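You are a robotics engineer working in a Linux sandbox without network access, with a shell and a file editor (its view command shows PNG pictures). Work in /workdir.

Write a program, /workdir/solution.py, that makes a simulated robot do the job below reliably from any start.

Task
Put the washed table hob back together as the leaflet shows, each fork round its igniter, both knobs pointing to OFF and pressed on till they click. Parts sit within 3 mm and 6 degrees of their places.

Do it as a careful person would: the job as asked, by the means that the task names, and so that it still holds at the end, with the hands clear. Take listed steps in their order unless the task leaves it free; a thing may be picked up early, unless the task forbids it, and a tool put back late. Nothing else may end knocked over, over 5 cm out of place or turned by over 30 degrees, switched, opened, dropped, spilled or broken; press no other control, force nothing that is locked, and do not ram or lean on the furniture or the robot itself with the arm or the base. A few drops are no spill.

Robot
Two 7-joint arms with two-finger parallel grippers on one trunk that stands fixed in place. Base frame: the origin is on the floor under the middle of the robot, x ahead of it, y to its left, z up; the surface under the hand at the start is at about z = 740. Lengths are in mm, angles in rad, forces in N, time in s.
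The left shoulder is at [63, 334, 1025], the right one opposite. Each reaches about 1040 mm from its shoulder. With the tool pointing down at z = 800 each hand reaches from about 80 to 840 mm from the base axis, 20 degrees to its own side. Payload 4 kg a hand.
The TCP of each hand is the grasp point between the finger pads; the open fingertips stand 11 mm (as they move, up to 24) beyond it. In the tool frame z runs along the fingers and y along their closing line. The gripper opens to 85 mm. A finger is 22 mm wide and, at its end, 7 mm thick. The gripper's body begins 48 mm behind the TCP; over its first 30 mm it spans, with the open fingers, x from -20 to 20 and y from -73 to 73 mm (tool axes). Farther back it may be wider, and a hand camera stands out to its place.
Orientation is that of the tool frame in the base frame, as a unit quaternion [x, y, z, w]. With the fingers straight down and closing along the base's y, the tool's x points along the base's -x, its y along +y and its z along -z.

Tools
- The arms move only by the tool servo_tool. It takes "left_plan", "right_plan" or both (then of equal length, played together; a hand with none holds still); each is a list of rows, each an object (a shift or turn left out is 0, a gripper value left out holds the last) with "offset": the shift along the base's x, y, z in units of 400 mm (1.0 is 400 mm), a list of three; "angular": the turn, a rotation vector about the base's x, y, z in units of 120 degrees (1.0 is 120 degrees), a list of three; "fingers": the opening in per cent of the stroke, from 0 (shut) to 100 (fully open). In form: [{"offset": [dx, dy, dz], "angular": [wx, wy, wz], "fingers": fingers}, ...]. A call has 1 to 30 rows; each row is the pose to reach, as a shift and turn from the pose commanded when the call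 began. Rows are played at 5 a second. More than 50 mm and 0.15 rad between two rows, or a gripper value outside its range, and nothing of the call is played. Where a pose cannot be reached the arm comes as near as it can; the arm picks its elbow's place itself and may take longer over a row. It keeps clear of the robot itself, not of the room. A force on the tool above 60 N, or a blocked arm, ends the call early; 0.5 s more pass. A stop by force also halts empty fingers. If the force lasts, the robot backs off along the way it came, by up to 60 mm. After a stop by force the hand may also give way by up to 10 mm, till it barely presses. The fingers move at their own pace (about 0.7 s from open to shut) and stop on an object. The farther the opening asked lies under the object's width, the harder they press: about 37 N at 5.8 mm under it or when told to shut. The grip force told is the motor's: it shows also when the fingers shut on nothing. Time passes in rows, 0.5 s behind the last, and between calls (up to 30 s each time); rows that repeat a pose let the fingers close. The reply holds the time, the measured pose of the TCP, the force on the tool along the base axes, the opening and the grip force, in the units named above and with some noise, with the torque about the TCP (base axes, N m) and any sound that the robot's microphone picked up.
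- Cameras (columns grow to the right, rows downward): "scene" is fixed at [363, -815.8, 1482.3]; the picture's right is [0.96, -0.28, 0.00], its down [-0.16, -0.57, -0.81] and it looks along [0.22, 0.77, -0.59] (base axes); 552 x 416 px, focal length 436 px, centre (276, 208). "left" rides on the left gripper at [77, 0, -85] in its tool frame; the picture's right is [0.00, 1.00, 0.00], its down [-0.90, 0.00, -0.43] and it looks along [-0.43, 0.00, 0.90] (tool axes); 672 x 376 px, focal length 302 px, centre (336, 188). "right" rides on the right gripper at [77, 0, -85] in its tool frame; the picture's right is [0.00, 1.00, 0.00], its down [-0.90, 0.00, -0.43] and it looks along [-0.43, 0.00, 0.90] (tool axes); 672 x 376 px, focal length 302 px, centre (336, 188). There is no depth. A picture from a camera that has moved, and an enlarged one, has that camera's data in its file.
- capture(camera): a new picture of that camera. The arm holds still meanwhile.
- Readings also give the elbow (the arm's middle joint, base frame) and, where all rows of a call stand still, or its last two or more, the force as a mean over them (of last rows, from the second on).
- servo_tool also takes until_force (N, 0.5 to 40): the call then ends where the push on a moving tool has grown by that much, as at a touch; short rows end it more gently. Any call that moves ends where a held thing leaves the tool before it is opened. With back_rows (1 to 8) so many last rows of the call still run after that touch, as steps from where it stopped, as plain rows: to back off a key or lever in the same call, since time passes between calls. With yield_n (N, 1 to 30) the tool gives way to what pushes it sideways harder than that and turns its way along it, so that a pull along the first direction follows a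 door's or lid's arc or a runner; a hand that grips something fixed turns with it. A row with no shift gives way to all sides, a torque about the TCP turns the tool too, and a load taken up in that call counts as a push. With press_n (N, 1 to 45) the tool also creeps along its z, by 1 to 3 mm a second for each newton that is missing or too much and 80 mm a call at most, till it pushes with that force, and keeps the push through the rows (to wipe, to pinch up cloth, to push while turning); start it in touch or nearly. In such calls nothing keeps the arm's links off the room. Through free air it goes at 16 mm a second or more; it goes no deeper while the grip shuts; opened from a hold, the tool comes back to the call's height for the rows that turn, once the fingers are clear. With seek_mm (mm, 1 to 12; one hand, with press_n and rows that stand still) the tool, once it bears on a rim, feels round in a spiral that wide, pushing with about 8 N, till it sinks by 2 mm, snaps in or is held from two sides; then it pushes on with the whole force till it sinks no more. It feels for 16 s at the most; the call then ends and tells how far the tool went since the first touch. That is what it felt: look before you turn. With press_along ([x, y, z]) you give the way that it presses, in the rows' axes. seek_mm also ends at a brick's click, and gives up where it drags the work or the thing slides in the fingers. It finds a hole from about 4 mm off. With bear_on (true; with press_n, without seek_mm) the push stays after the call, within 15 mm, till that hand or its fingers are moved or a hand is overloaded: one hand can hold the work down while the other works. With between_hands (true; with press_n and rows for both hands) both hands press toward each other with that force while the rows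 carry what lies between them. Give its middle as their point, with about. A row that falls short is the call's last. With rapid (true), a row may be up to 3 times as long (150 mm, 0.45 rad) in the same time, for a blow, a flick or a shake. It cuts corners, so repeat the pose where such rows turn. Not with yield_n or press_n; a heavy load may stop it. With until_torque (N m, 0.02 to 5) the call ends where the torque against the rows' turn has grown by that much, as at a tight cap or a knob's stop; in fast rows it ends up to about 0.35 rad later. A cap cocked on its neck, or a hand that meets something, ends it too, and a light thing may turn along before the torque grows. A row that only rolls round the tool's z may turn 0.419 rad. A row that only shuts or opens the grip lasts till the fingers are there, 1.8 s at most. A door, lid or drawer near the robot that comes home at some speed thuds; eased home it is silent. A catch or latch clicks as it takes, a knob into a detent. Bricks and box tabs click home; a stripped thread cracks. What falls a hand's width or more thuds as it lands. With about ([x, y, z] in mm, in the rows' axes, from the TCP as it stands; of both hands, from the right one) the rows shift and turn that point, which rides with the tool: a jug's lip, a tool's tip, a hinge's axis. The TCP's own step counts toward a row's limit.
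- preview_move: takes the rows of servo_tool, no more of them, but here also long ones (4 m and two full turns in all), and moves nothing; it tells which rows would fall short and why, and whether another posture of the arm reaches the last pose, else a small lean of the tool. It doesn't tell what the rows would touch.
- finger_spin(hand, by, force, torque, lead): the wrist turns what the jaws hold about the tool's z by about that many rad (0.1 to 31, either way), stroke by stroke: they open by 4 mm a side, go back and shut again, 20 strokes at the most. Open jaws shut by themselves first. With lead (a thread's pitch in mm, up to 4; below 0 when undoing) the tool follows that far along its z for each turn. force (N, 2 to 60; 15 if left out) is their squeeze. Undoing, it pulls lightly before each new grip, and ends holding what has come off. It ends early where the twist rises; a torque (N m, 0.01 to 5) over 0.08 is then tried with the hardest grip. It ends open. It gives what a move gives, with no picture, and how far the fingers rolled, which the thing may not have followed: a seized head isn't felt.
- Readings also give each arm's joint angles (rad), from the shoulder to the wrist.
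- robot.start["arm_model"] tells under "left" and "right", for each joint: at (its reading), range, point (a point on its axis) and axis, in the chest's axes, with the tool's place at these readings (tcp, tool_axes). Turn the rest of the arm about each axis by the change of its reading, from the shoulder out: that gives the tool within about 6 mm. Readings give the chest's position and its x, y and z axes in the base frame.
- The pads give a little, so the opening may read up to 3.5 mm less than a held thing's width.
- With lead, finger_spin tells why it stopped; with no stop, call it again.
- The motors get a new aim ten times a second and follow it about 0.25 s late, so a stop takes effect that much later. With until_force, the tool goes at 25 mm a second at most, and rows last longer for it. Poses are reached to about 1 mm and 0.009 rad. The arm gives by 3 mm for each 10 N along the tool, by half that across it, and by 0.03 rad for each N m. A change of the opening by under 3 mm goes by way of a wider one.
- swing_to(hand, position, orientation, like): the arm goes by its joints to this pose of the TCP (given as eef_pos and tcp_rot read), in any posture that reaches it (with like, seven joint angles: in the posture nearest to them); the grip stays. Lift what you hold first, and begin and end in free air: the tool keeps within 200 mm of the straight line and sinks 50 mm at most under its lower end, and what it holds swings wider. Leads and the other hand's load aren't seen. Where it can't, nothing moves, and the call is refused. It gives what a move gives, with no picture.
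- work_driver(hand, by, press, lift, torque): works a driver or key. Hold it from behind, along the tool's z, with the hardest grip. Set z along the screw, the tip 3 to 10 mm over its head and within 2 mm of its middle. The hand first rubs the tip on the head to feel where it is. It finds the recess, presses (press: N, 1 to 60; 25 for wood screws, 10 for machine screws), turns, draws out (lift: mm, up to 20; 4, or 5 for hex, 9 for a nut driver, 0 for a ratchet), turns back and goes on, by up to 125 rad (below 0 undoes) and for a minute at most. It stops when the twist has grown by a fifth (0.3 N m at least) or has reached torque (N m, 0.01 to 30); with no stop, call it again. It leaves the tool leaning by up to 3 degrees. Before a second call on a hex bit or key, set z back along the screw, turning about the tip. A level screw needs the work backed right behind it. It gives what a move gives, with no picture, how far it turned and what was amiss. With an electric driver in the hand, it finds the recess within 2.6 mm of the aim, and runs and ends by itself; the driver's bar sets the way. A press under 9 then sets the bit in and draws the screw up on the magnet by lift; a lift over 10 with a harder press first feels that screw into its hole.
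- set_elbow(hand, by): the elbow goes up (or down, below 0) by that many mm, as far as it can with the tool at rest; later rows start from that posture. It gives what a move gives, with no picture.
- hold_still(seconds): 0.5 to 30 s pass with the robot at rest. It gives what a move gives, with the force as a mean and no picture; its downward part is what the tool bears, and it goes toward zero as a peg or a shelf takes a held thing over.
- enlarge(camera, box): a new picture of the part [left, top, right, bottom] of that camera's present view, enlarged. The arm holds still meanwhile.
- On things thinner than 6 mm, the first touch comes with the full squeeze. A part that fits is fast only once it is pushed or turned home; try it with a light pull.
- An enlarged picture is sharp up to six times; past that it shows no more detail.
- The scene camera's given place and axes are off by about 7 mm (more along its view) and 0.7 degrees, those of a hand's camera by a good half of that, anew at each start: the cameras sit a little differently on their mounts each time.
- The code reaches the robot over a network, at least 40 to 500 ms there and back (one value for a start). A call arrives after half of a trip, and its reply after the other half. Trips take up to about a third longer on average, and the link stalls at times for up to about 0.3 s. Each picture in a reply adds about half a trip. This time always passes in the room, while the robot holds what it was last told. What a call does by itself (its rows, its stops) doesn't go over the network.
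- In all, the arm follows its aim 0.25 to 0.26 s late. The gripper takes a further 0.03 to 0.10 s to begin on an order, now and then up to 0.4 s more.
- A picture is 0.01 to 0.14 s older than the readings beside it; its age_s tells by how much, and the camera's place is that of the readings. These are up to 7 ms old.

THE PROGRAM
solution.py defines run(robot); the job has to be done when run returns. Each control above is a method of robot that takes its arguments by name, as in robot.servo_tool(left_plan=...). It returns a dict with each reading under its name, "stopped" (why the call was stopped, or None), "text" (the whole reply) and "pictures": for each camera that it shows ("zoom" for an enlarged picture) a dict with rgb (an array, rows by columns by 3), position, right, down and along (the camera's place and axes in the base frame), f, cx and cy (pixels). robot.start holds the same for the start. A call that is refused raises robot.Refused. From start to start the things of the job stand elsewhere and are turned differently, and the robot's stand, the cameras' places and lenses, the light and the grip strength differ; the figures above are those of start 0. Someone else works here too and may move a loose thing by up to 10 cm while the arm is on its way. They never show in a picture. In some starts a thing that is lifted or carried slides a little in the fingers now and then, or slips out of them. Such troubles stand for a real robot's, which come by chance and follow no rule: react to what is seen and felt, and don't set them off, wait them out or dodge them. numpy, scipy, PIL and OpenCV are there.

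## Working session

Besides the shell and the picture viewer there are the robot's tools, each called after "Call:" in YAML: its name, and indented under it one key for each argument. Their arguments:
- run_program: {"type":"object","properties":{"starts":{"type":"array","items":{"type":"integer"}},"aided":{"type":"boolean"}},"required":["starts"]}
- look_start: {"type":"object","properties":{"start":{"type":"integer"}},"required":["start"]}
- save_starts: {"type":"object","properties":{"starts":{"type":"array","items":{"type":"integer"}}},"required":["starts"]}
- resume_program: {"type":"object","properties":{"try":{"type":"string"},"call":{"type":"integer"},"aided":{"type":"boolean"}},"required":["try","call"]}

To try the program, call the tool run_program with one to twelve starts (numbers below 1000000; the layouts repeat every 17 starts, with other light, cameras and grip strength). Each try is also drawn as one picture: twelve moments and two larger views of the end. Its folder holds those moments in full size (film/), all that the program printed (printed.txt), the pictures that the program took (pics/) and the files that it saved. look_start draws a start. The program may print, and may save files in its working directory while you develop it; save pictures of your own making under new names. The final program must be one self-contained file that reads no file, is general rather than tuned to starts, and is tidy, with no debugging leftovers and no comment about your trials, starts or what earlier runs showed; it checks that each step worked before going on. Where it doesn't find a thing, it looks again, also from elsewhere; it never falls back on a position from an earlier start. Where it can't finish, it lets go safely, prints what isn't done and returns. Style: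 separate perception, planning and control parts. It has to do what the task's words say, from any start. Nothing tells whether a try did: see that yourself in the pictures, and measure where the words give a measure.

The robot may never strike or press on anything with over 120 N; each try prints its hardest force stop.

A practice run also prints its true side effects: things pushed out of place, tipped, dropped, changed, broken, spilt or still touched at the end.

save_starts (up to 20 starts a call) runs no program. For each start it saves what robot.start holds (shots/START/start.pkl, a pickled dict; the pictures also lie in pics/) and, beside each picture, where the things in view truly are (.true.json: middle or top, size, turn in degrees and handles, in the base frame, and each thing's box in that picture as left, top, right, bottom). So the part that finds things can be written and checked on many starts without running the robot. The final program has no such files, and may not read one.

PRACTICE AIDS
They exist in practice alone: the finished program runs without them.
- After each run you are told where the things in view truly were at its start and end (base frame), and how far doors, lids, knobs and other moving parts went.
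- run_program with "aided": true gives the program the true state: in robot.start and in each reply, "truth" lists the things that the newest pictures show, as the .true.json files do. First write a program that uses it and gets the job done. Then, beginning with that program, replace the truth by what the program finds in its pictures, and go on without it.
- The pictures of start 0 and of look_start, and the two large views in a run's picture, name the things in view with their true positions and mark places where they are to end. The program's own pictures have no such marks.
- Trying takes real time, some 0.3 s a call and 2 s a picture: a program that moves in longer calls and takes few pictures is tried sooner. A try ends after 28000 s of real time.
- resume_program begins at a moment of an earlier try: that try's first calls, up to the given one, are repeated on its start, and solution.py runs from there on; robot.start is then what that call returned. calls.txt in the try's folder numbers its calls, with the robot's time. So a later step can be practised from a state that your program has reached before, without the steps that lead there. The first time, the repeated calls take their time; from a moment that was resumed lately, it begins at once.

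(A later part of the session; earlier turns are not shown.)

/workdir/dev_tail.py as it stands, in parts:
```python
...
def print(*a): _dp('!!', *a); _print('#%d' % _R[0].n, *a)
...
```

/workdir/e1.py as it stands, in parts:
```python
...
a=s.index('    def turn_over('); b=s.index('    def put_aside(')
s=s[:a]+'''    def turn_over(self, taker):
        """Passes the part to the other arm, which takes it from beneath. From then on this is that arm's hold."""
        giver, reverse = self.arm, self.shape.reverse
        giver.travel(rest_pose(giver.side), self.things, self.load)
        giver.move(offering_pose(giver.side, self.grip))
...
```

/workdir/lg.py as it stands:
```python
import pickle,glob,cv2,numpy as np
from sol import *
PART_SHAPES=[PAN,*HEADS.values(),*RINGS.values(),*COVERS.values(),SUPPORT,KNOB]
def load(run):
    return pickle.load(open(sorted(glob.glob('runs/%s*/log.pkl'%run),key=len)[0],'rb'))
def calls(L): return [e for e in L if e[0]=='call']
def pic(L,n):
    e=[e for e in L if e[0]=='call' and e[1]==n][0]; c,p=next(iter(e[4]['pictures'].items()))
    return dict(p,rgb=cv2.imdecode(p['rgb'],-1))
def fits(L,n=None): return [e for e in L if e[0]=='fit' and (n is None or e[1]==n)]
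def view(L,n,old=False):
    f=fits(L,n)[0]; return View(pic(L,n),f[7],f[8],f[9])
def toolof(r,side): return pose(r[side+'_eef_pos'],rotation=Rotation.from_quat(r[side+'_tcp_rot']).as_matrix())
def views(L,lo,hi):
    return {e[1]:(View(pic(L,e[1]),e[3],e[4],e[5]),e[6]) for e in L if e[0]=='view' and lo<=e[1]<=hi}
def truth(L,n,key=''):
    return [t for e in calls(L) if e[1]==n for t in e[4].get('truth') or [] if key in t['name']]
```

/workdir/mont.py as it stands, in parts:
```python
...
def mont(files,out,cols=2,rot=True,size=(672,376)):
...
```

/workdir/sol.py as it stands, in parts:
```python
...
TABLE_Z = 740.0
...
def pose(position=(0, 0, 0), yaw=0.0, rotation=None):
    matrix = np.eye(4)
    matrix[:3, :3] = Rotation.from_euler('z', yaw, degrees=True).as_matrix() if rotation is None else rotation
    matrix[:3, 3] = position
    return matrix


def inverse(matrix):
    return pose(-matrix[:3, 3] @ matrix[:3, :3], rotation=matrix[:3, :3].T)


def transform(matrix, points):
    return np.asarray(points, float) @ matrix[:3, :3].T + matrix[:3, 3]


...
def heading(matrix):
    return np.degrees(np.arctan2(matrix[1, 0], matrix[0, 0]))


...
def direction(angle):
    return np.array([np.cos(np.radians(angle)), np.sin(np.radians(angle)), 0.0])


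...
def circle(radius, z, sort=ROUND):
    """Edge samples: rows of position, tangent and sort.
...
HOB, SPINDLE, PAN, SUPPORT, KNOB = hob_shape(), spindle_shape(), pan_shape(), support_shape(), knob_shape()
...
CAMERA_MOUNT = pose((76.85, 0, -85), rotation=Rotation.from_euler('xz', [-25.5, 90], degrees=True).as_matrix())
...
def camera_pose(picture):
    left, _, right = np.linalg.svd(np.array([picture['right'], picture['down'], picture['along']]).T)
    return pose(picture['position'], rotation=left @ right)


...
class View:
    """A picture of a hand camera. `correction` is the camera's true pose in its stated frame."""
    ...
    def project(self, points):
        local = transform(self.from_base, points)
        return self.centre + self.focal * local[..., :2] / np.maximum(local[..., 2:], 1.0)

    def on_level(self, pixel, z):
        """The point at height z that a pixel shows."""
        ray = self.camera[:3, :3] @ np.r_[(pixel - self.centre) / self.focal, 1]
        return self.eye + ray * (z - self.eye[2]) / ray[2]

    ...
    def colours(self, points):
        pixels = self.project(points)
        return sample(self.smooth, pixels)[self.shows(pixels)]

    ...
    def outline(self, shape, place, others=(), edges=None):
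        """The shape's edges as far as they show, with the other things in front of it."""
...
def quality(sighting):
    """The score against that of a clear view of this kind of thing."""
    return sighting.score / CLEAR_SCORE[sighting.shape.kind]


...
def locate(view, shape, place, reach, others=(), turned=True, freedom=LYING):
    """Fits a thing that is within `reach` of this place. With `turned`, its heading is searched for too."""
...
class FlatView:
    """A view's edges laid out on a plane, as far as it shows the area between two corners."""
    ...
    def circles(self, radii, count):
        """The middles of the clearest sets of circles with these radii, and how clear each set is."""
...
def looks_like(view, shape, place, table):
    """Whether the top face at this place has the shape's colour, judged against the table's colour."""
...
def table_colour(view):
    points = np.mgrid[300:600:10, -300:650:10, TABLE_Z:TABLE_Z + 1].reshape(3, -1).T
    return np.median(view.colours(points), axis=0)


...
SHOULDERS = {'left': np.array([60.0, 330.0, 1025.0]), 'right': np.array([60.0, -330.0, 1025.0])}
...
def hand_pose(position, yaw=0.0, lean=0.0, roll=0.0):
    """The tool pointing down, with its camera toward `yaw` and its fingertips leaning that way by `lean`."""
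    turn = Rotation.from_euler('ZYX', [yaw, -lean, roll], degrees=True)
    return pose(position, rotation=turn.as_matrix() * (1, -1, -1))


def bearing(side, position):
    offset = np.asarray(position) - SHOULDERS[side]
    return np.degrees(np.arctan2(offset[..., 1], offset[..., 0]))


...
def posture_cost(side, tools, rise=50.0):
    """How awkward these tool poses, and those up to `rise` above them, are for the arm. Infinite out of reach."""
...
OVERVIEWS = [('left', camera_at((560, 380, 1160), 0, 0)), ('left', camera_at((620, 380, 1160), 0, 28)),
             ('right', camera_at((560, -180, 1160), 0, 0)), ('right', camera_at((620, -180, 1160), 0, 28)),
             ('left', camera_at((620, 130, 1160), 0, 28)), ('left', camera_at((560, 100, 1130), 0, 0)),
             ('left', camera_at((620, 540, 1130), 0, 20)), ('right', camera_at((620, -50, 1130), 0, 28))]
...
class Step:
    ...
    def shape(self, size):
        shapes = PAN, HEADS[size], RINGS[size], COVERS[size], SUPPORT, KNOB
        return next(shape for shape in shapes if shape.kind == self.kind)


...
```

Call:
run_program:
  starts: [63,64,65,66,67,68,69,70,71,72,73,74]

```text
start 63: the program ran to its end; ended at 589 s after 345 calls; force stops 0; side effects: none; picture: runs/033_start63/film.png
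truly, at the start (base frame, mm): table hob middle [713.0, 65.0, 780.0], turned -84.0 degrees; drip pan middle [448.0, 525.0, 745.0], turned 17.0 degrees; large burner head middle [393.0, 295.0, 751.0], turned -120.0 degrees; large flame ring middle [374.0, 179.0, 745.0], turned 171.0 degrees; large flame cover middle [403.0, 50.0, 747.0], turned 121.0 degrees; pan support middle [756.0, 420.0, 770.0], turned 10.0 degrees; drip pan middle [467.0, -318.0, 745.0], turned -150.0 degrees; small burner head middle [488.0, -66.0, 751.0], turned 76.0 degrees; small flame ring middle [332.0, -66.0, 745.0], turned -101.0 degrees; small flame cover middle [481.0, 230.0, 747.0], turned 83.0 degrees; pan support middle [723.0, -308.0, 770.0], turned 111.0 degrees; hob knob middle [501.0, 327.0, 754.0], turned -81.0 degrees; hob knob middle [406.0, -148.0, 754.0], turned -52.0 degrees
truly, at the end (base frame, mm): table hob middle [713.0, 65.0, 780.0], turned -84.0 degrees; drip pan middle [719.0, 168.0, 795.0], turned -20.0 degrees; large burner head middle [713.0, 168.0, 808.0], turned -84.0 degrees; large flame ring middle [719.0, 168.0, 821.0], turned -114.0 degrees; large flame cover middle [719.0, 168.0, 828.0], turned 143.0 degrees; pan support middle [718.0, 168.0, 820.0], turned -84.0 degrees; drip pan middle [742.0, -34.0, 795.0], turned -156.0 degrees; small burner head middle [734.0, -35.0, 808.0], turned -83.0 degrees; small flame ring middle [743.0, -35.0, 821.0], turned 169.0 degrees; small flame cover middle [744.0, -34.0, 828.0], turned 31.0 degrees; pan support middle [742.0, -34.0, 820.0], turned -173.0 degrees; hob knob middle [607.0, 93.0, 806.0], turned -84.0 degrees; hob knob middle [616.0, 14.0, 806.0], turned -84.0 degrees
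large flame ring: stopped in row 9 (left hand): the held thing left the tool; the commanded pose is now the measured one
pan support: the fingers are 0.0 mm apart instead of 6.6
The hob is put together.

start 64: the program ran to its end; ended at 522 s after 273 calls; force stops 0; side effects: none; picture: runs/033_start64/film.png
truly, at the start (base frame, mm): table hob middle [718.0, 49.0, 780.0], turned -84.0 degrees; drip pan middle [502.0, 556.0, 745.0], turned 114.0 degrees; large burner head middle [570.0, 359.0, 751.0], turned -90.0 degrees; large flame ring middle [488.0, 195.0, 745.0], turned 28.0 degrees; large flame cover middle [503.0, 59.0, 747.0], turned -131.0 degrees; pan support middle [813.0, 404.0, 770.0], turned 20.0 degrees; drip pan middle [457.0, -404.0, 745.0], turned 126.0 degrees; small burner head middle [397.0, -174.0, 751.0], turned 78.0 degrees; small flame ring middle [501.0, -113.0, 745.0], turned -109.0 degrees; small flame cover middle [405.0, 59.0, 747.0], turned 102.0 degrees; pan support middle [823.0, -323.0, 770.0], turned -120.0 degrees; hob knob middle [388.0, 247.0, 754.0], turned -4.0 degrees; hob knob middle [342.0, -9.0, 754.0], turned -78.0 degrees
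truly, at the end (base frame, mm): table hob middle [718.0, 49.0, 780.0], turned -84.0 degrees; drip pan middle [725.0, 153.0, 795.0], turned 62.0 degrees; large burner head middle [721.0, 152.0, 808.0], turned -85.0 degrees; large flame ring middle [726.0, 153.0, 821.0], turned 51.0 degrees; large flame cover middle [726.0, 153.0, 828.0], turned -110.0 degrees; pan support middle [726.0, 153.0, 820.0], turned 96.0 degrees; drip pan middle [746.0, -49.0, 795.0], turned 147.0 degrees; small burner head middle [738.0, -50.0, 808.0], turned -83.0 degrees; small flame cover middle [747.0, -49.0, 828.0], turned 78.0 degrees; pan support middle [746.0, -50.0, 820.0], turned -84.0 degrees; hob knob middle [613.0, 78.0, 806.0], turned -84.0 degrees; hob knob middle [621.0, -1.0, 806.0], turned -84.0 degrees
The hob is put together.

start 65: the program ran to its end; ended at 467 s after 270 calls; force stops 0; side effects: none; picture: runs/033_start65/film.png
truly, at the start (base frame, mm): table hob middle [658.0, 77.0, 780.0], turned 93.0 degrees; drip pan middle [454.0, 437.0, 745.0], turned 98.0 degrees; large burner head middle [430.0, 289.0, 751.0], turned -75.0 degrees; large flame ring middle [406.0, -120.0, 745.0], turned 176.0 degrees; large flame cover middle [376.0, 42.0, 747.0], turned -147.0 degrees; pan support middle [742.0, 406.0, 770.0], turned 5.0 degrees; drip pan middle [385.0, -354.0, 745.0], turned 22.0 degrees; small burner head middle [545.0, -273.0, 751.0], turned -88.0 degrees; small flame ring middle [433.0, 144.0, 745.0], turned -4.0 degrees; small flame cover middle [311.0, -116.0, 747.0], turned -11.0 degrees; pan support middle [715.0, -297.0, 770.0], turned 112.0 degrees; hob knob middle [291.0, 163.0, 754.0], turned -91.0 degrees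; hob knob middle [459.0, -38.0, 754.0], turned 125.0 degrees
truly, at the end (base frame, mm): table hob middle [658.0, 77.0, 780.0], turned 93.0 degrees; drip pan middle [635.0, 178.0, 795.0], turned 38.0 degrees; large burner head middle [652.0, -25.0, 808.0], turned 93.0 degrees; large flame ring middle [646.0, -26.0, 821.0], turned -177.0 degrees; large flame cover middle [646.0, -26.0, 828.0], turned -174.0 degrees; pan support middle [635.0, 179.0, 820.0], turned -87.0 degrees; drip pan middle [645.0, -26.0, 795.0], turned 22.0 degrees; small burner head middle [643.0, 179.0, 808.0], turned 93.0 degrees; small flame ring middle [635.0, 178.0, 821.0], turned 3.0 degrees; small flame cover middle [634.0, 178.0, 828.0], turned 22.0 degrees; pan support middle [645.0, -26.0, 820.0], turned -177.0 degrees; hob knob middle [762.0, 43.0, 806.0], turned 93.0 degrees; hob knob middle [758.0, 123.0, 806.0], turned 93.0 degrees
The hob is put together.

start 66: the program ran to its end; ended at 546 s after 263 calls; force stops 0; side effects: none; picture: runs/033_start66/film.png
truly, at the start (base frame, mm): table hob middle [696.0, 108.0, 780.0], turned -86.0 degrees; drip pan middle [547.0, 543.0, 745.0], turned 45.0 degrees; large burner head middle [359.0, 349.0, 751.0], turned -173.0 degrees; large flame ring middle [340.0, 265.0, 745.0], turned -177.0 degrees; large flame cover middle [470.0, 242.0, 747.0], turned -110.0 degrees; pan support middle [791.0, 469.0, 770.0], turned -160.0 degrees; drip pan middle [451.0, -280.0, 745.0], turned -61.0 degrees; small burner head middle [422.0, -116.0, 751.0], turned -134.0 degrees; small flame ring middle [444.0, 128.0, 745.0], turned -135.0 degrees; small flame cover middle [360.0, 57.0, 747.0], turned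 -69.0 degrees; pan support middle [805.0, -253.0, 770.0], turned -166.0 degrees; hob knob middle [465.0, 336.0, 754.0], turned -58.0 degrees; hob knob middle [640.0, -186.0, 754.0], turned 1.0 degrees
truly, at the end (base frame, mm): table hob middle [696.0, 108.0, 780.0], turned -86.0 degrees; drip pan middle [708.0, 211.0, 795.0], turned 19.0 degrees; large burner head middle [702.0, 211.0, 808.0], turned -87.0 degrees; large flame cover middle [708.0, 209.0, 828.0], turned -107.0 degrees; pan support middle [707.0, 211.0, 820.0], turned -176.0 degrees; drip pan middle [721.0, 7.0, 795.0], turned -55.0 degrees; small burner head middle [712.0, 7.0, 808.0], turned -87.0 degrees; small flame cover middle [721.0, 7.0, 828.0], turned -110.0 degrees; pan support middle [720.0, 7.0, 820.0], turned -87.0 degrees; hob knob middle [592.0, 142.0, 806.0], turned -87.0 degrees; hob knob middle [597.0, 62.0, 806.0], turned -87.0 degrees
The hob is put together.

start 67: the program ran to its end; ended at 139 s after 59 calls; force stops 0; side effects: none; picture: runs/033_start67/film.png
truly, at the start (base frame, mm): table hob middle [687.0, 267.0, 780.0], turned -88.0 degrees; drip pan middle [530.0, 669.0, 745.0], turned -175.0 degrees; large burner head middle [485.0, 472.0, 751.0], turned -107.0 degrees; large flame ring middle [442.0, 126.0, 745.0], turned -85.0 degrees; large flame cover middle [332.0, 175.0, 747.0], turned -177.0 degrees; pan support middle [747.0, 715.0, 770.0], turned 112.0 degrees; drip pan middle [527.0, -232.0, 745.0], turned 2.0 degrees; small burner head middle [409.0, 24.0, 751.0], turned 13.0 degrees; small flame ring middle [375.0, 311.0, 745.0], turned -32.0 degrees; small flame cover middle [460.0, 244.0, 747.0], turned 115.0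 degrees; pan support middle [878.0, -123.0, 770.0], turned 8.0 degrees; hob knob middle [825.0, 531.0, 754.0], turned 49.0 degrees; hob knob middle [657.0, -37.0, 754.0], turned 143.0 degrees
truly, at the end (base frame, mm): table hob middle [687.0, 267.0, 780.0], turned -88.0 degrees; drip pan middle [530.0, 669.0, 745.0], turned -175.0 degrees; large burner head middle [485.0, 472.0, 751.0], turned -107.0 degrees; large flame ring middle [442.0, 126.0, 745.0], turned -85.0 degrees; large flame cover middle [332.0, 175.0, 747.0], turned -177.0 degrees; pan support middle [747.0, 715.0, 770.0], turned 112.0 degrees; drip pan middle [527.0, -232.0, 745.0], turned 2.0 degrees; small burner head middle [409.0, 24.0, 751.0], turned 13.0 degrees; small flame ring middle [375.0, 311.0, 745.0], turned -32.0 degrees; small flame cover middle [460.0, 244.0, 747.0], turned 115.0 degrees; pan support middle [878.0, -123.0, 770.0], turned 8.0 degrees; hob knob middle [825.0, 531.0, 754.0], turned 49.0 degrees; hob knob middle [657.0, -37.0, 754.0], turned 143.0 degrees
Stopped: the pan support was not found.
Not done: drip pan, drip pan, large burner head, small burner head, large flame ring, small flame ring, large flame cover, small flame cover, pan support, pan support, hob knob, hob knob

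start 68: the program ran to its end; ended at 711 s after 332 calls; force stops 0; side effects: none; picture: runs/033_start68/film.png
truly, at the start (base frame, mm): table hob middle [728.0, 141.0, 780.0], turned -94.0 degrees; drip pan middle [565.0, 579.0, 745.0], turned -157.0 degrees; large burner head middle [494.0, 402.0, 751.0], turned -83.0 degrees; large flame ring middle [355.0, 360.0, 745.0], turned -172.0 degrees; large flame cover middle [431.0, 127.0, 747.0], turned -37.0 degrees; pan support middle [826.0, 529.0, 770.0], turned 48.0 degrees; drip pan middle [432.0, -182.0, 745.0], turned -132.0 degrees; small burner head middle [499.0, 280.0, 751.0], turned -137.0 degrees; small flame ring middle [503.0, 28.0, 745.0], turned -157.0 degrees; small flame cover middle [363.0, 233.0, 747.0], turned -115.0 degrees; pan support middle [846.0, -251.0, 770.0], turned 23.0 degrees; hob knob middle [349.0, 496.0, 754.0], turned 102.0 degrees; hob knob middle [692.0, -148.0, 754.0], turned -65.0 degrees
truly, at the end (base frame, mm): table hob middle [728.0, 141.0, 780.0], turned -94.0 degrees; drip pan middle [753.0, 241.0, 795.0], turned 168.0 degrees; large burner head middle [749.0, 241.0, 808.0], turned -95.0 degrees; large flame ring middle [754.0, 241.0, 821.0], turned -79.0 degrees; large flame cover middle [755.0, 241.0, 828.0], turned -27.0 degrees; pan support middle [754.0, 241.0, 820.0], turned -4.0 degrees; drip pan middle [739.0, 38.0, 795.0], turned -151.0 degrees; small burner head middle [730.0, 38.0, 808.0], turned -95.0 degrees; small flame ring middle [739.0, 37.0, 821.0], turned -145.0 degrees; small flame cover middle [740.0, 36.0, 828.0], turned -29.0 degrees; pan support middle [739.0, 38.0, 820.0], turned 86.0 degrees; hob knob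 middle [629.0, 188.0, 806.0], turned -94.0 degrees; hob knob middle [623.0, 108.0, 806.0], turned -95.0 degrees
hob knob: the fingers are 0.1 mm apart instead of 11.9
The hob is put together.

start 69: the program ran to its end; ended at 528 s after 264 calls; force stops 0; side effects: none; picture: runs/033_start69/film.png
truly, at the start (base frame, mm): table hob middle [718.0, 32.0, 780.0], turned 82.0 degrees; drip pan middle [520.0, 469.0, 745.0], turned -14.0 degrees; large burner head middle [392.0, 264.0, 751.0], turned 154.0 degrees; large flame ring middle [571.0, 320.0, 745.0], turned -117.0 degrees; large flame cover middle [397.0, 166.0, 747.0], turned -98.0 degrees; pan support middle [754.0, 436.0, 770.0], turned -48.0 degrees; drip pan middle [473.0, -303.0, 745.0], turned -109.0 degrees; small burner head middle [479.0, -145.0, 751.0], turned 25.0 degrees; small flame ring middle [373.0, -6.0, 745.0], turned -74.0 degrees; small flame cover middle [434.0, 80.0, 747.0], turned 42.0 degrees; pan support middle [806.0, -372.0, 770.0], turned 116.0 degrees; hob knob middle [513.0, 171.0, 754.0], turned 106.0 degrees; hob knob middle [462.0, -2.0, 754.0], turned 172.0 degrees
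truly, at the end (base frame, mm): table hob middle [718.0, 32.0, 780.0], turned 82.0 degrees; drip pan middle [715.0, 135.0, 795.0], turned -49.0 degrees; large burner head middle [691.0, -67.0, 808.0], turned 82.0 degrees; large flame ring middle [685.0, -67.0, 821.0], turned -159.0 degrees; large flame cover middle [686.0, -66.0, 828.0], turned -121.0 degrees; pan support middle [716.0, 135.0, 820.0], turned -98.0 degrees; drip pan middle [685.0, -67.0, 795.0], turned -87.0 degrees; small burner head middle [724.0, 133.0, 808.0], turned 82.0 degrees; small flame ring middle [715.0, 135.0, 821.0], turned -48.0 degrees; small flame cover middle [715.0, 136.0, 828.0], turned 48.0 degrees; pan support middle [685.0, -67.0, 820.0], turned 172.0 degrees; hob knob middle [813.0, -23.0, 806.0], turned 81.0 degrees; hob knob middle [825.0, 56.0, 806.0], turned 82.0 degrees
The hob is put together.

start 70: the program ran to its end; ended at 648 s after 320 calls; force stops 0; side effects: none; picture: runs/033_start70/film.png
truly, at the start (base frame, mm): table hob middle [707.0, 103.0, 780.0], turned -95.0 degrees; drip pan middle [484.0, 552.0, 745.0], turned -16.0 degrees; large burner head middle [399.0, 273.0, 751.0], turned 113.0 degrees; large flame ring middle [356.0, 122.0, 745.0], turned 89.0 degrees; large flame cover middle [475.0, 136.0, 747.0], turned 81.0 degrees; pan support middle [787.0, 485.0, 770.0], turned 70.0 degrees; drip pan middle [490.0, -344.0, 745.0], turned -137.0 degrees; small burner head middle [483.0, 8.0, 751.0], turned -83.0 degrees; small flame ring middle [552.0, -168.0, 745.0], turned -50.0 degrees; small flame cover middle [381.0, -142.0, 747.0], turned -86.0 degrees; pan support middle [728.0, -296.0, 770.0], turned 89.0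 degrees; hob knob middle [557.0, 362.0, 754.0], turned 64.0 degrees; hob knob middle [342.0, 45.0, 754.0], turned 41.0 degrees
truly, at the end (base frame, mm): table hob middle [707.0, 103.0, 780.0], turned -95.0 degrees; drip pan middle [733.0, 203.0, 795.0], turned -68.0 degrees; large burner head middle [728.0, 204.0, 808.0], turned -96.0 degrees; large flame ring middle [734.0, 203.0, 821.0], turned 165.0 degrees; large flame cover middle [734.0, 203.0, 828.0], turned 106.0 degrees; pan support middle [732.0, 203.0, 820.0], turned 85.0 degrees; drip pan middle [717.0, 0.0, 795.0], turned -129.0 degrees; small burner head middle [708.0, 0.0, 808.0], turned -95.0 degrees; small flame ring middle [716.0, 0.0, 821.0], turned -45.0 degrees; small flame cover middle [716.0, 0.0, 828.0], turned -47.0 degrees; pan support middle [717.0, 0.0, 820.0], turned 85.0 degrees; hob knob middle [608.0, 151.0, 806.0], turned -95.0 degrees; hob knob middle [602.0, 71.0, 806.0], turned -95.0 degrees
large burner head: stopped in row 9 (left hand): the held thing left the tool; the commanded pose is now the measured one
The hob is put together.

start 71: the program ran to its end; ended at 480 s after 260 calls; force stops 0; side effects: none; picture: runs/033_start71/film.png
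truly, at the start (base frame, mm): table hob middle [702.0, 163.0, 780.0], turned -88.0 degrees; drip pan middle [497.0, 605.0, 745.0], turned 104.0 degrees; large burner head middle [420.0, 450.0, 751.0], turned 118.0 degrees; large flame ring middle [347.0, 246.0, 745.0], turned 158.0 degrees; large flame cover middle [443.0, 103.0, 747.0], turned 110.0 degrees; pan support middle [776.0, 566.0, 770.0], turned -22.0 degrees; drip pan middle [496.0, -313.0, 745.0], turned 102.0 degrees; small burner head middle [391.0, -44.0, 751.0], turned 62.0 degrees; small flame ring middle [513.0, 9.0, 745.0], turned 62.0 degrees; small flame cover middle [489.0, 303.0, 747.0], turned 101.0 degrees; pan support middle [858.0, -200.0, 770.0], turned -172.0 degrees; hob knob middle [605.0, 408.0, 754.0], turned 85.0 degrees; hob knob middle [484.0, -96.0, 754.0], turned -135.0 degrees
truly, at the end (base frame, mm): table hob middle [702.0, 163.0, 780.0], turned -88.0 degrees; drip pan middle [716.0, 266.0, 795.0], turned 61.0 degrees; large burner head middle [711.0, 265.0, 808.0], turned -89.0 degrees; large flame ring middle [717.0, 266.0, 821.0], turned 137.0 degrees; large flame cover middle [717.0, 266.0, 828.0], turned 96.0 degrees; pan support middle [716.0, 268.0, 820.0], turned -88.0 degrees; drip pan middle [723.0, 63.0, 795.0], turned 121.0 degrees; small burner head middle [714.0, 62.0, 808.0], turned -88.0 degrees; small flame cover middle [723.0, 63.0, 828.0], turned 104.0 degrees; pan support middle [723.0, 62.0, 820.0], turned -178.0 degrees; hob knob middle [601.0, 120.0, 806.0], turned -88.0 degrees; hob knob middle [598.0, 200.0, 806.0], turned -88.0 degrees
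The hob is put together.

start 72: the program ran to its end; ended at 508 s after 278 calls; force stops 0; side effects: none; picture: runs/033_start72/film.png
truly, at the start (base frame, mm): table hob middle [708.0, 69.0, 780.0], turned -90.0 degrees; drip pan middle [490.0, 479.0, 745.0], turned -40.0 degrees; large burner head middle [485.0, 163.0, 751.0], turned 113.0 degrees; large flame ring middle [355.0, 75.0, 745.0], turned -82.0 degrees; large flame cover middle [492.0, 42.0, 747.0], turned -65.0 degrees; pan support middle [757.0, 534.0, 770.0], turned 80.0 degrees; drip pan middle [442.0, -299.0, 745.0], turned -9.0 degrees; small burner head middle [429.0, -141.0, 751.0], turned 75.0 degrees; small flame ring middle [378.0, -6.0, 745.0], turned -7.0 degrees; small flame cover middle [507.0, 292.0, 747.0], turned -48.0 degrees; pan support middle [760.0, -292.0, 770.0], turned 116.0 degrees; hob knob middle [703.0, 334.0, 754.0], turned -120.0 degrees; hob knob middle [592.0, -184.0, 754.0], turned -146.0 degrees
truly, at the end (base frame, mm): table hob middle [708.0, 69.0, 780.0], turned -90.0 degrees; drip pan middle [726.0, 171.0, 795.0], turned -69.0 degrees; large burner head middle [721.0, 171.0, 808.0], turned -91.0 degrees; large flame ring middle [727.0, 171.0, 821.0], turned -90.0 degrees; large flame cover middle [727.0, 171.0, 828.0], turned -51.0 degrees; pan support middle [727.0, 171.0, 820.0], turned 1.0 degrees; drip pan middle [726.0, -32.0, 795.0], turned -11.0 degrees; small burner head middle [717.0, -33.0, 808.0], turned -90.0 degrees; small flame cover middle [726.0, -32.0, 828.0], turned -123.0 degrees; pan support middle [726.0, -33.0, 820.0], turned 180.0 degrees; hob knob middle [606.0, 109.0, 806.0], turned -90.0 degrees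; hob knob middle [606.0, 29.0, 806.0], turned -90.0 degrees
The hob is put together.

start 73: the program ran to its end; ended at 550 s after 268 calls; force stops 0; side effects: none; picture: runs/033_start73/film.png
truly, at the start (base frame, mm): table hob middle [663.0, 117.0, 780.0], turned -87.0 degrees; drip pan middle [480.0, 490.0, 745.0], turned -180.0 degrees; large burner head middle [361.0, 276.0, 751.0], turned -81.0 degrees; large flame ring middle [452.0, 290.0, 745.0], turned -75.0 degrees; large flame cover middle [428.0, 151.0, 747.0], turned -119.0 degrees; pan support middle [699.0, 534.0, 770.0], turned -42.0 degrees; drip pan middle [404.0, -320.0, 745.0], turned 51.0 degrees; small burner head middle [428.0, 18.0, 751.0], turned -37.0 degrees; small flame ring middle [732.0, -159.0, 745.0], turned -52.0 degrees; small flame cover middle [450.0, -141.0, 747.0], turned -76.0 degrees; pan support middle [762.0, -323.0, 770.0], turned -83.0 degrees; hob knob middle [330.0, 200.0, 754.0], turned 6.0 degrees; hob knob middle [341.0, 96.0, 754.0], turned -111.0 degrees
truly, at the end (base frame, mm): table hob middle [663.0, 117.0, 780.0], turned -87.0 degrees; drip pan middle [676.0, 222.0, 795.0], turned 153.0 degrees; large burner head middle [671.0, 220.0, 808.0], turned -88.0 degrees; large flame ring middle [676.0, 220.0, 821.0], turned -76.0 degrees; large flame cover middle [676.0, 220.0, 828.0], turned -117.0 degrees; pan support middle [676.0, 221.0, 820.0], turned -87.0 degrees; drip pan middle [685.0, 16.0, 795.0], turned 56.0 degrees; small burner head middle [676.0, 16.0, 808.0], turned -86.0 degrees; small flame ring middle [685.0, 17.0, 821.0], turned -17.0 degrees; small flame cover middle [685.0, 16.0, 828.0], turned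 -74.0 degrees; pan support middle [685.0, 16.0, 820.0], turned 3.0 degrees; hob knob middle [559.0, 153.0, 806.0], turned -88.0 degrees; hob knob middle [563.0, 73.0, 806.0], turned -88.0 degrees
The hob is put together.

start 74: the program ran to its end; ended at 711 s after 338 calls; force stops 0; side effects: none; picture: runs/033_start74/film.png
truly, at the start (base frame, mm): table hob middle [634.0, 94.0, 780.0], turned -94.0 degrees; drip pan middle [518.0, 514.0, 745.0], turned -91.0 degrees; large burner head middle [353.0, 367.0, 751.0], turned -125.0 degrees; large flame ring middle [388.0, 200.0, 745.0], turned -59.0 degrees; large flame cover middle [287.0, 83.0, 747.0], turned -169.0 degrees; pan support middle [702.0, 434.0, 770.0], turned 90.0 degrees; drip pan middle [380.0, -194.0, 745.0], turned 92.0 degrees; small burner head middle [439.0, 4.0, 751.0], turned 169.0 degrees; small flame ring middle [389.0, 115.0, 745.0], turned -1.0 degrees; small flame cover middle [346.0, -44.0, 747.0], turned -88.0 degrees; pan support middle [833.0, -260.0, 770.0], turned -77.0 degrees; hob knob middle [439.0, 355.0, 754.0], turned 81.0 degrees; hob knob middle [593.0, -212.0, 754.0], turned -5.0 degrees; table hob leaflet middle [908.0, 97.0, 873.0], turned -86.0 degrees
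truly, at the end (base frame, mm): table hob middle [634.0, 94.0, 780.0], turned -94.0 degrees; drip pan middle [658.0, 196.0, 795.0], turned -125.0 degrees; large burner head middle [652.0, 196.0, 808.0], turned -94.0 degrees; large flame ring middle [658.0, 195.0, 821.0], turned -64.0 degrees; large flame cover middle [658.0, 195.0, 828.0], turned -157.0 degrees; pan support middle [658.0, 196.0, 820.0], turned -3.0 degrees; drip pan middle [644.0, -8.0, 795.0], turned 74.0 degrees; small burner head middle [636.0, -8.0, 808.0], turned -93.0 degrees; small flame cover middle [647.0, -8.0, 828.0], turned -88.0 degrees; pan support middle [644.0, -8.0, 820.0], turned -4.0 degrees; hob knob middle [529.0, 61.0, 806.0], turned -94.0 degrees; hob knob middle [534.0, 141.0, 806.0], turned -94.0 degrees
large flame ring: the fingers are 0.1 mm apart instead of 58.0
pan support: it cannot be made out in the fingers
The hob is put together.
```

```bash
cd /workdir && cmp sol.py solution.py && echo final-build && ls runs/033_start67 runs/033_start67/pics | head -80 && cat runs/033_start67/calls.txt | tr '\n' ';' | cut -c1-1500; cat mont.py
```

```text
final-build
runs/033_start67:
calls.txt
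film
film.png
pics
printed.txt
solution.py

runs/033_start67/pics:
000_left.json
000_left.png
000_right.json
000_right.png
000_scene.json
000_scene.png
009_left.json
009_left.png
012_left.json
012_left.png
017_right.json
017_right.png
019_right.json
019_right.png
022_right.json
022_right.png
024_right.json
024_right.png
028_right.json
028_right.png
031_right.json
031_right.png
036_left.json
036_left.png
039_left.json
039_left.png
043_left.json
043_left.png
046_left.json
046_left.png
049_left.json
049_left.png
051_left.json
051_left.png
056_right.json
056_right.png
059_right.json
059_right.png
064_left.json
064_left.png
067_left.json
067_left.png
069_left.json
069_left.png
074_right.json
074_right.png
1 5.3 s servo_tool;2 7.4 s servo_tool;3 8.6 s swing_to;4 14.0 s servo_tool;5 16.4 s swing_to;6 18.6 s servo_tool;7 18.9 s capture;8 21.2 s servo_tool;9 21.4 s capture;10 24.3 s servo_tool;11 25.3 s swing_to;12 28.1 s servo_tool;13 28.3 s capture;14 30.4 s servo_tool;15 30.7 s capture;16 42.0 s servo_tool;17 42.2 s capture;18 46.4 s servo_tool;19 46.6 s capture;20 51.8 s servo_tool;21 53.9 s servo_tool;22 54.2 s capture;23 58.1 s servo_tool;24 58.4 s capture;25 63.9 s servo_tool;26 66.1 s swing_to;27 68.5 s servo_tool;28 68.7 s capture;29 72.9 s servo_tool;30 73.1 s capture;31 78.3 s servo_tool;32 80.5 s servo_tool;33 80.8 s capture;34 84.7 s servo_tool;35 84.9 s capture;36 90.4 s servo_tool;37 90.7 s capture;38 94.0 s servo_tool;39 94.3 s capture;40 98.3 s servo_tool;41 100.5 s swing_to;42 103.3 s servo_tool;43 103.6 s capture;44 106.7 s servo_tool;45 106.9 s capture;46 111.4 s servo_tool;47 112.4 s swing_to;48 115.8 s servo_tool;49 116.0 s capture;50 119.1 s servo_tool;51 119.3 s capture;52 124.3 s servo_tool;53 124.5 s capture;54 127.8 s servo_tool;55 129.2 s swing_to;56 132.7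 s servo_tool;57 133.0 s capture;58 137.8 s servo_tool;59 138.8 s swing_to;
import cv2,glob,numpy as np,sys
def mont(files,out,cols=2,rot=True,size=(672,376)):
    im=[]
    for x in files:
        i=cv2.imread(x) if isinstance(x,str) else x
        if rot: i=cv2.rotate(i,cv2.ROTATE_180)
        s=min(size[0]/i.shape[1],size[1]/i.shape[0])
        i=cv2.resize(i,None,fx=s,fy=s,interpolation=cv2.INTER_CUBIC if s>1 else cv2.INTER_AREA)
        c=np.zeros((size[1],size[0],3),np.uint8); c[:i.shape[0],:i.shape[1]]=i[:size[1],:size[0]]
        if isinstance(x,str): cv2.putText(c,x.split('/')[-1][:-4],(3,12),0,0.45,(0,255,255),1)
        im.append(c)
    while len(im)%cols: im.append(np.zeros_like(im[0]))
    cv2.imwrite(out,np.vstack([np.hstack(im[i:i+cols]) for i in range(0,len(im),cols)]))
if __name__=='__main__':
    f=sorted(glob.glob(sys.argv[1]))[int(sys.argv[2]):int(sys.argv[3])]
    mont(f,sys.argv[4],int(sys.argv[5]) if len(sys.argv)>5 else 2)
```

```bash
cd /workdir && python3 - <<'E'
from mont import mont
d='runs/033_start67/pics/'
mont([d+x+'.png' for x in ('000_left','009_left','012_left','049_left','064_left','069_left')],'v/a.png',2,rot=False,size=(560,314))
E
```

```text
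(no output)
```

View /workdir/v/a.png

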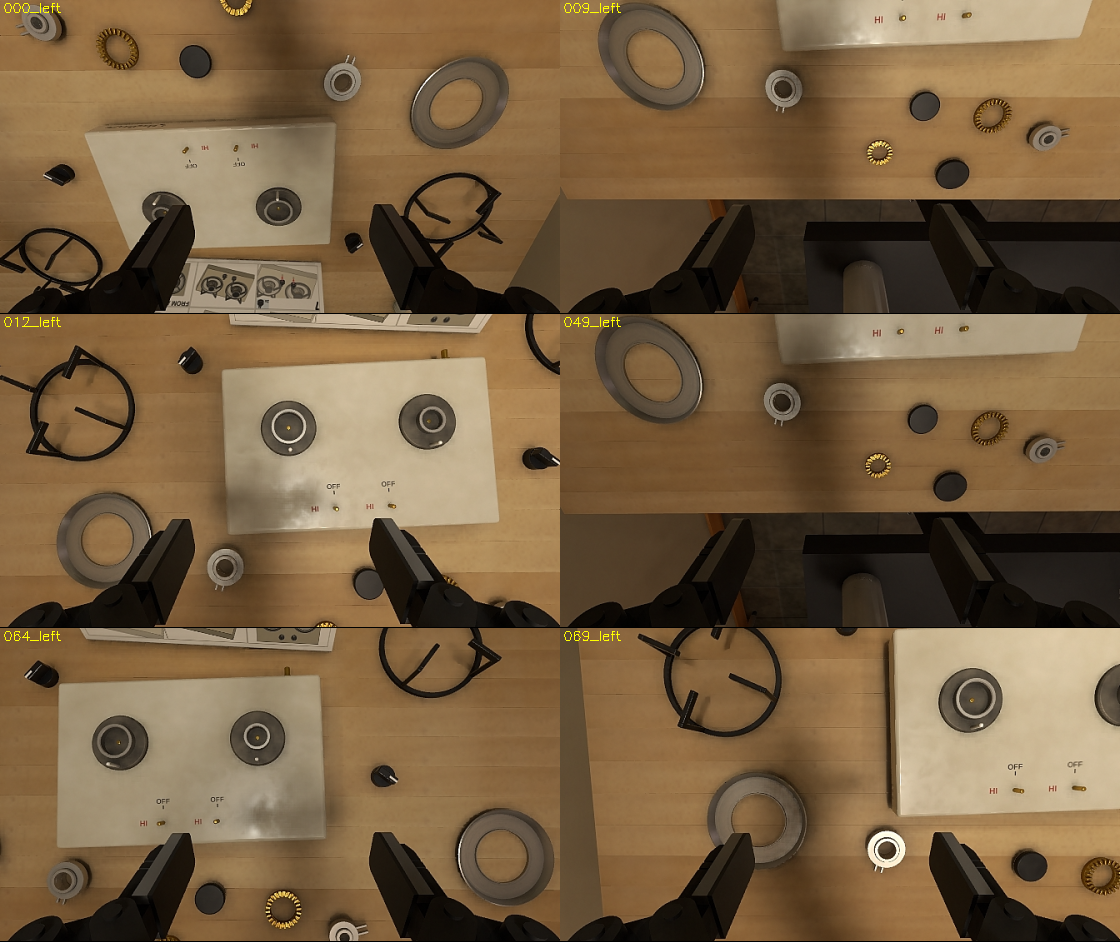

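```bash
cd /workdir && cat runs/033_start67/pics/012_left.json | head -c 700; echo; cat > t43.py <<'E'
from lg import *
import json
d='runs/033_start67/pics/'
def load_view(n):
    j=json.load(open(d+n+'.json')); j=j.get('camera',j) if isinstance(j.get('camera'),dict) else j
    p=dict(j,rgb=cv2.imread(d+n+'.png')[:,:,::-1].copy())
    return View(p,camera_pose(p)@inverse(CAMERA_MOUNT),85,np.eye(4))
T={s:table_colour(load_view('000_'+s)) for s in ('left','right')}; print(T)
if __name__=='__main__':
  for n in ('000_left','000_right','012_left','019_right','051_left','059_right','064_left','069_left','074_right'):
    v=load_view(n); table=T[n[4:]]; shape=SUPPORT
    flat=FlatView(v,pose((0,0,750))); radii,height=shape.marks
    for spot,m in zip(*flat.circles(radii,10)):
        place=pose(v.on_level(v.project(spot),TABLE_Z+height)-(0,0,height))
        if min(np.hypot(*(place[:2,3]-t)) for t in ((747,715),(878,-123)))<30:
            fit=locate(v,shape,place,5,[])
            col=v.colours(transform(fit.place,circle(*shape.face)[:,:3]))
            print(n,place[:2,3].round(),round(m,2),looks_like(v,shape,place,table),'q%.2f c%.2f'%(quality(fit),fit.cover),fit.place[:2,3].round(),round(heading(fit.place)),looks_like(v,shape,fit.place,table),np.log((np.median(col,0)+8)/(table+8)).round(2))
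E
python3 t43.py
```

```text
{"position": [619.0, 379.5, 1158.6], "right": [-0.005, -1.0, -0.0065], "down": [-0.999, 0.0052, -0.0452], "along": [0.0452, 0.0063, -0.999], "f": 301.9, "cx": 336.0, "cy": 188.0, "age_s": 0.139}
{'left': array([144.06096, 107.99636,  67.5945 ], dtype=float32), 'right': array([170.7004 , 133.0544 ,  88.61753], dtype=float32)}
000_left [751. 717.] 0.73 True q0.99 c0.71 [749. 718.] -23 True [-1.55 -1.45 -1.26]
000_left [ 882. -120.] 0.32 True q1.12 c0.54 [ 886. -124.] -37 True [-1.61 -1.56 -1.36]
000_right [ 883. -129.] 0.77 True q0.86 c0.95 [ 883. -127.] -37 True [-1.44 -1.43 -1.41]
012_left [741. 714.] 0.67 True q1.05 c1.00 [742. 713.] -23 True [-1.45 -1.3  -1.08]
019_right [ 875. -121.] 0.78 True q0.79 c0.60 [ 874. -122.] -39 True [-1.38 -1.31 -1.19]
051_left [742. 712.] 0.66 True q1.04 c0.99 [742. 712.] -23 True [-1.45 -1.33 -1.09]
059_right [ 875. -121.] 0.77 True q0.80 c0.59 [ 874. -123.] -36 True [-1.28 -1.23 -1.13]
064_left [ 876. -123.] 0.77 True q1.09 c0.60 [ 875. -123.] -37 True [-1.52 -1.39 -1.13]
069_left [744. 715.] 0.71 True q1.11 c0.82 [742. 714.] -23 True [-1.33 -1.18 -0.94]
074_right [ 875. -120.] 0.7 True q0.78 c0.54 [ 873. -121.] -37 True [-1.47 -1.39 -1.26]
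```

```bash
cd /workdir && cat > t44.py <<'E'
from lg import *
pic0={'rgb':np.zeros((376,672,3),np.uint8),'f':302,'cx':336,'cy':188}
def cov(looks,shape):
    vs=[View(pic0,t,85,np.eye(4)) for s,t in looks]
    for x in range(980,259,-60):
        row=''
        for y in range(840,-561,-50):
            c=[v.outline(shape,pose((x,y,740),20)).cover*(np.hypot(x-v.eye[0],y-v.eye[1])<1.3*(v.eye[2]-750)) for v in vs]
            reach=min(posture_cost(s,np.array([hand_pose((x,y,770)-(45 if shape is SUPPORT else 0)*direction(bearing(s,(x,y,0))),bearing(s,(x,y,0)),l) for l in (0,15,30)]),20).min() for s in SHOULDERS)
            row+=' %s'%(min(int(max(c)*10),9) if np.isfinite(reach) else '.')
        print('%4d'%x,row)
if __name__=='__main__':
    print([round(float(posture_cost(s,t[None],0)[0]),1) for s,t in OVERVIEWS])
    cov(OVERVIEWS,SUPPORT); print(); cov(OVERVIEWS,KNOB)
E
python3 t44.py
cat > t45.py <<'E'
from lg import *
import os
for d in sorted(glob.glob('runs/03[12]_*')):
    L=load(os.path.basename(d)); out={}
    for e in L:
        if e[0]=='mis' and e[4][0]<3 and ('cover' in e[2] or 'support' in e[2]):
            o=(e[5]-e[6])[:2,3]; key=e[2][:5]+('' if 'cover' in e[2] else '%d'%(e[6][1,3]//100))
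            if e[3]=='inspect' and e[4][2]!=0 : continue
            out.setdefault(key,[]).append('%s%.1f'%('' if e[3]=='inspect' else 'h',np.hypot(*o)))
    print(d[5:],' | '.join(k+' '+' '.join(v) for k,v in out.items()))
E
python3 t45.py
```

```text
[0.0, 0.0, 0.0, 0.0, 0.0, 0.0, 0.0, 0.1]
 980  . . . . . . . . . 0 0 0 0 . . . . . . . . . 0 0 0 0 . . .
 920  . . . . 3 3 3 3 3 3 3 3 3 3 3 3 3 3 3 3 3 3 3 3 3 3 3 3 3
 860  . 4 6 6 6 6 6 6 6 6 6 6 6 6 6 6 6 6 6 6 6 6 6 6 6 6 6 6 6
 800  4 6 9 9 9 9 9 9 9 9 9 9 9 9 9 9 9 9 9 9 9 9 9 9 9 9 9 9 8
 740  7 8 9 9 9 9 9 9 9 9 9 9 9 9 9 9 9 9 9 9 9 9 9 9 9 9 9 9 8
 680  9 9 9 9 9 9 9 9 9 9 9 9 9 9 9 9 9 9 9 9 9 9 9 9 9 9 9 9 8
 620  9 9 9 9 9 9 9 9 9 9 9 9 9 9 9 9 9 9 9 9 9 9 9 9 9 8 9 9 8
 560  9 9 9 8 9 9 9 9 9 9 9 9 9 9 9 9 9 9 9 9 9 9 8 8 8 7 7 9 8
 500  7 6 8 9 9 9 9 9 9 9 9 9 9 9 9 9 9 9 9 9 9 9 9 9 9 9 9 9 7
 440  5 6 9 9 9 9 9 9 9 9 9 9 9 9 9 9 9 9 9 9 9 9 9 9 9 9 9 9 9
 380  6 8 9 9 9 9 9 9 9 9 9 9 9 9 9 9 9 9 9 9 9 9 9 9 9 9 9 9 9
 320  7 9 9 9 8 8 9 9 9 9 9 9 9 9 9 9 9 9 9 9 9 9 9 9 8 7 9 9 9
 260  0 9 9 6 6 6 . 9 9 9 9 9 9 9 9 9 9 9 9 9 9 9 9 8 7 6 6 . 9

 980  . . . . . . . . . . . . . . . . . . . . . . . . . . . . .
 920  . . . . . . . 0 0 0 0 0 0 0 0 . . . . . 0 0 0 0 0 0 0 0 .
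 860  . . . 9 9 9 9 9 9 9 9 9 9 9 9 9 9 9 9 9 9 9 9 9 9 9 9 9 9
 800  . 9 9 9 9 9 9 9 9 9 9 9 9 9 9 9 9 9 9 9 9 9 9 9 9 9 9 9 9
 740  9 9 9 9 9 9 9 9 9 9 9 9 9 9 9 9 9 9 9 9 9 9 9 9 9 9 9 9 9
 680  9 9 9 9 9 9 9 9 9 9 9 9 9 9 9 9 9 9 9 9 9 9 9 9 9 9 9 9 9
 620  9 9 9 9 9 9 9 9 9 9 9 9 9 9 9 9 9 9 9 9 9 9 9 9 9 9 9 9 9
 560  9 9 9 9 9 9 9 9 9 9 9 9 9 9 9 9 9 9 9 9 9 9 9 9 9 9 9 9 9
 500  9 9 9 9 9 9 9 9 9 9 9 9 9 9 9 9 9 9 9 9 9 9 9 9 9 9 9 9 9
 440  . 9 9 9 9 9 9 9 9 9 9 9 9 9 9 9 9 9 9 9 9 9 9 9 9 9 9 9 9
 380  . 9 9 9 9 9 9 9 9 9 9 9 9 9 9 9 9 9 9 9 9 9 9 9 9 9 9 9 9
 320  . 9 9 9 9 9 9 9 9 9 9 9 9 9 9 9 9 9 9 9 9 9 9 9 9 9 9 9 9
 260  . 9 9 9 8 0 9 9 9 9 9 9 9 9 9 9 9 9 9 9 9 9 9 9 2 2 . 9 9
031_start51 large h0.4 1.2 0.3 | small h2.1 1.6 1.5 | pan s2 h0.3 | pan s0 h0.5
031_start52 large h1.3 1.3 1.2 | small h0.9 0.7 0.8 0.9 | pan s-1 h0.8 | pan s1 h0.9 0.2
031_start53 large h0.4 0.7 | small h0.7 0.8 1.1 | pan s2 h1.6 | pan s-1 h0.7 0.4
031_start54 large h0.4 0.9 | small h0.6 0.5 0.9 | pan s2 h0.3 | pan s0 h0.4
031_start55 large h0.3 0.8 | small h0.4 0.9 0.5 | pan s1 h0.2 1.0 | pan s-1 h0.5
031_start56 large h0.7 0.8 0.5 | small h0.3 0.5 0.4 0.4 | pan s2 h0.1 | pan s0 h0.8
031_start57 large h0.2 1.4 1.3 1.4 | small h0.5 0.4 3.3 h1.1 0.5 | pan s1 h0.4 1.0 1.1 | pan s-1 h0.8
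031_start58 large h0.2 | small h0.1 0.2 | pan s3 h0.2 | pan s0 h0.3
031_start59 large h0.7 0.3 | small h0.5 0.5 0.6 | pan s3 h0.7 | pan s1 h0.5
031_start60 large h0.9 0.8 | small h0.4 0.1 | pan s2 h0.5 0.5 | pan s0 h0.4
031_start61 large h0.8 1.5 1.6 | small h0.3 0.4 0.2 | pan s2 h0.1 | pan s0 h1.0
031_start62 large h0.1 0.5 0.4 | small h0.6 0.3 0.5 | pan s1 h0.2 | pan s-1 h0.0
032_start3 large h0.7 0.6 | small h0.2 0.1 0.1 | pan s2 h0.4 | pan s0 h0.5 0.2
032_start5 large h0.1 0.7 | small h0.1 0.1 | pan s2 h0.9 | pan s0 h0.2
032_start6 large h0.4 0.2 0.8 | small h0.1 0.1 1.3 | pan s1 h0.8 | pan s-1 h0.5 0.4
```

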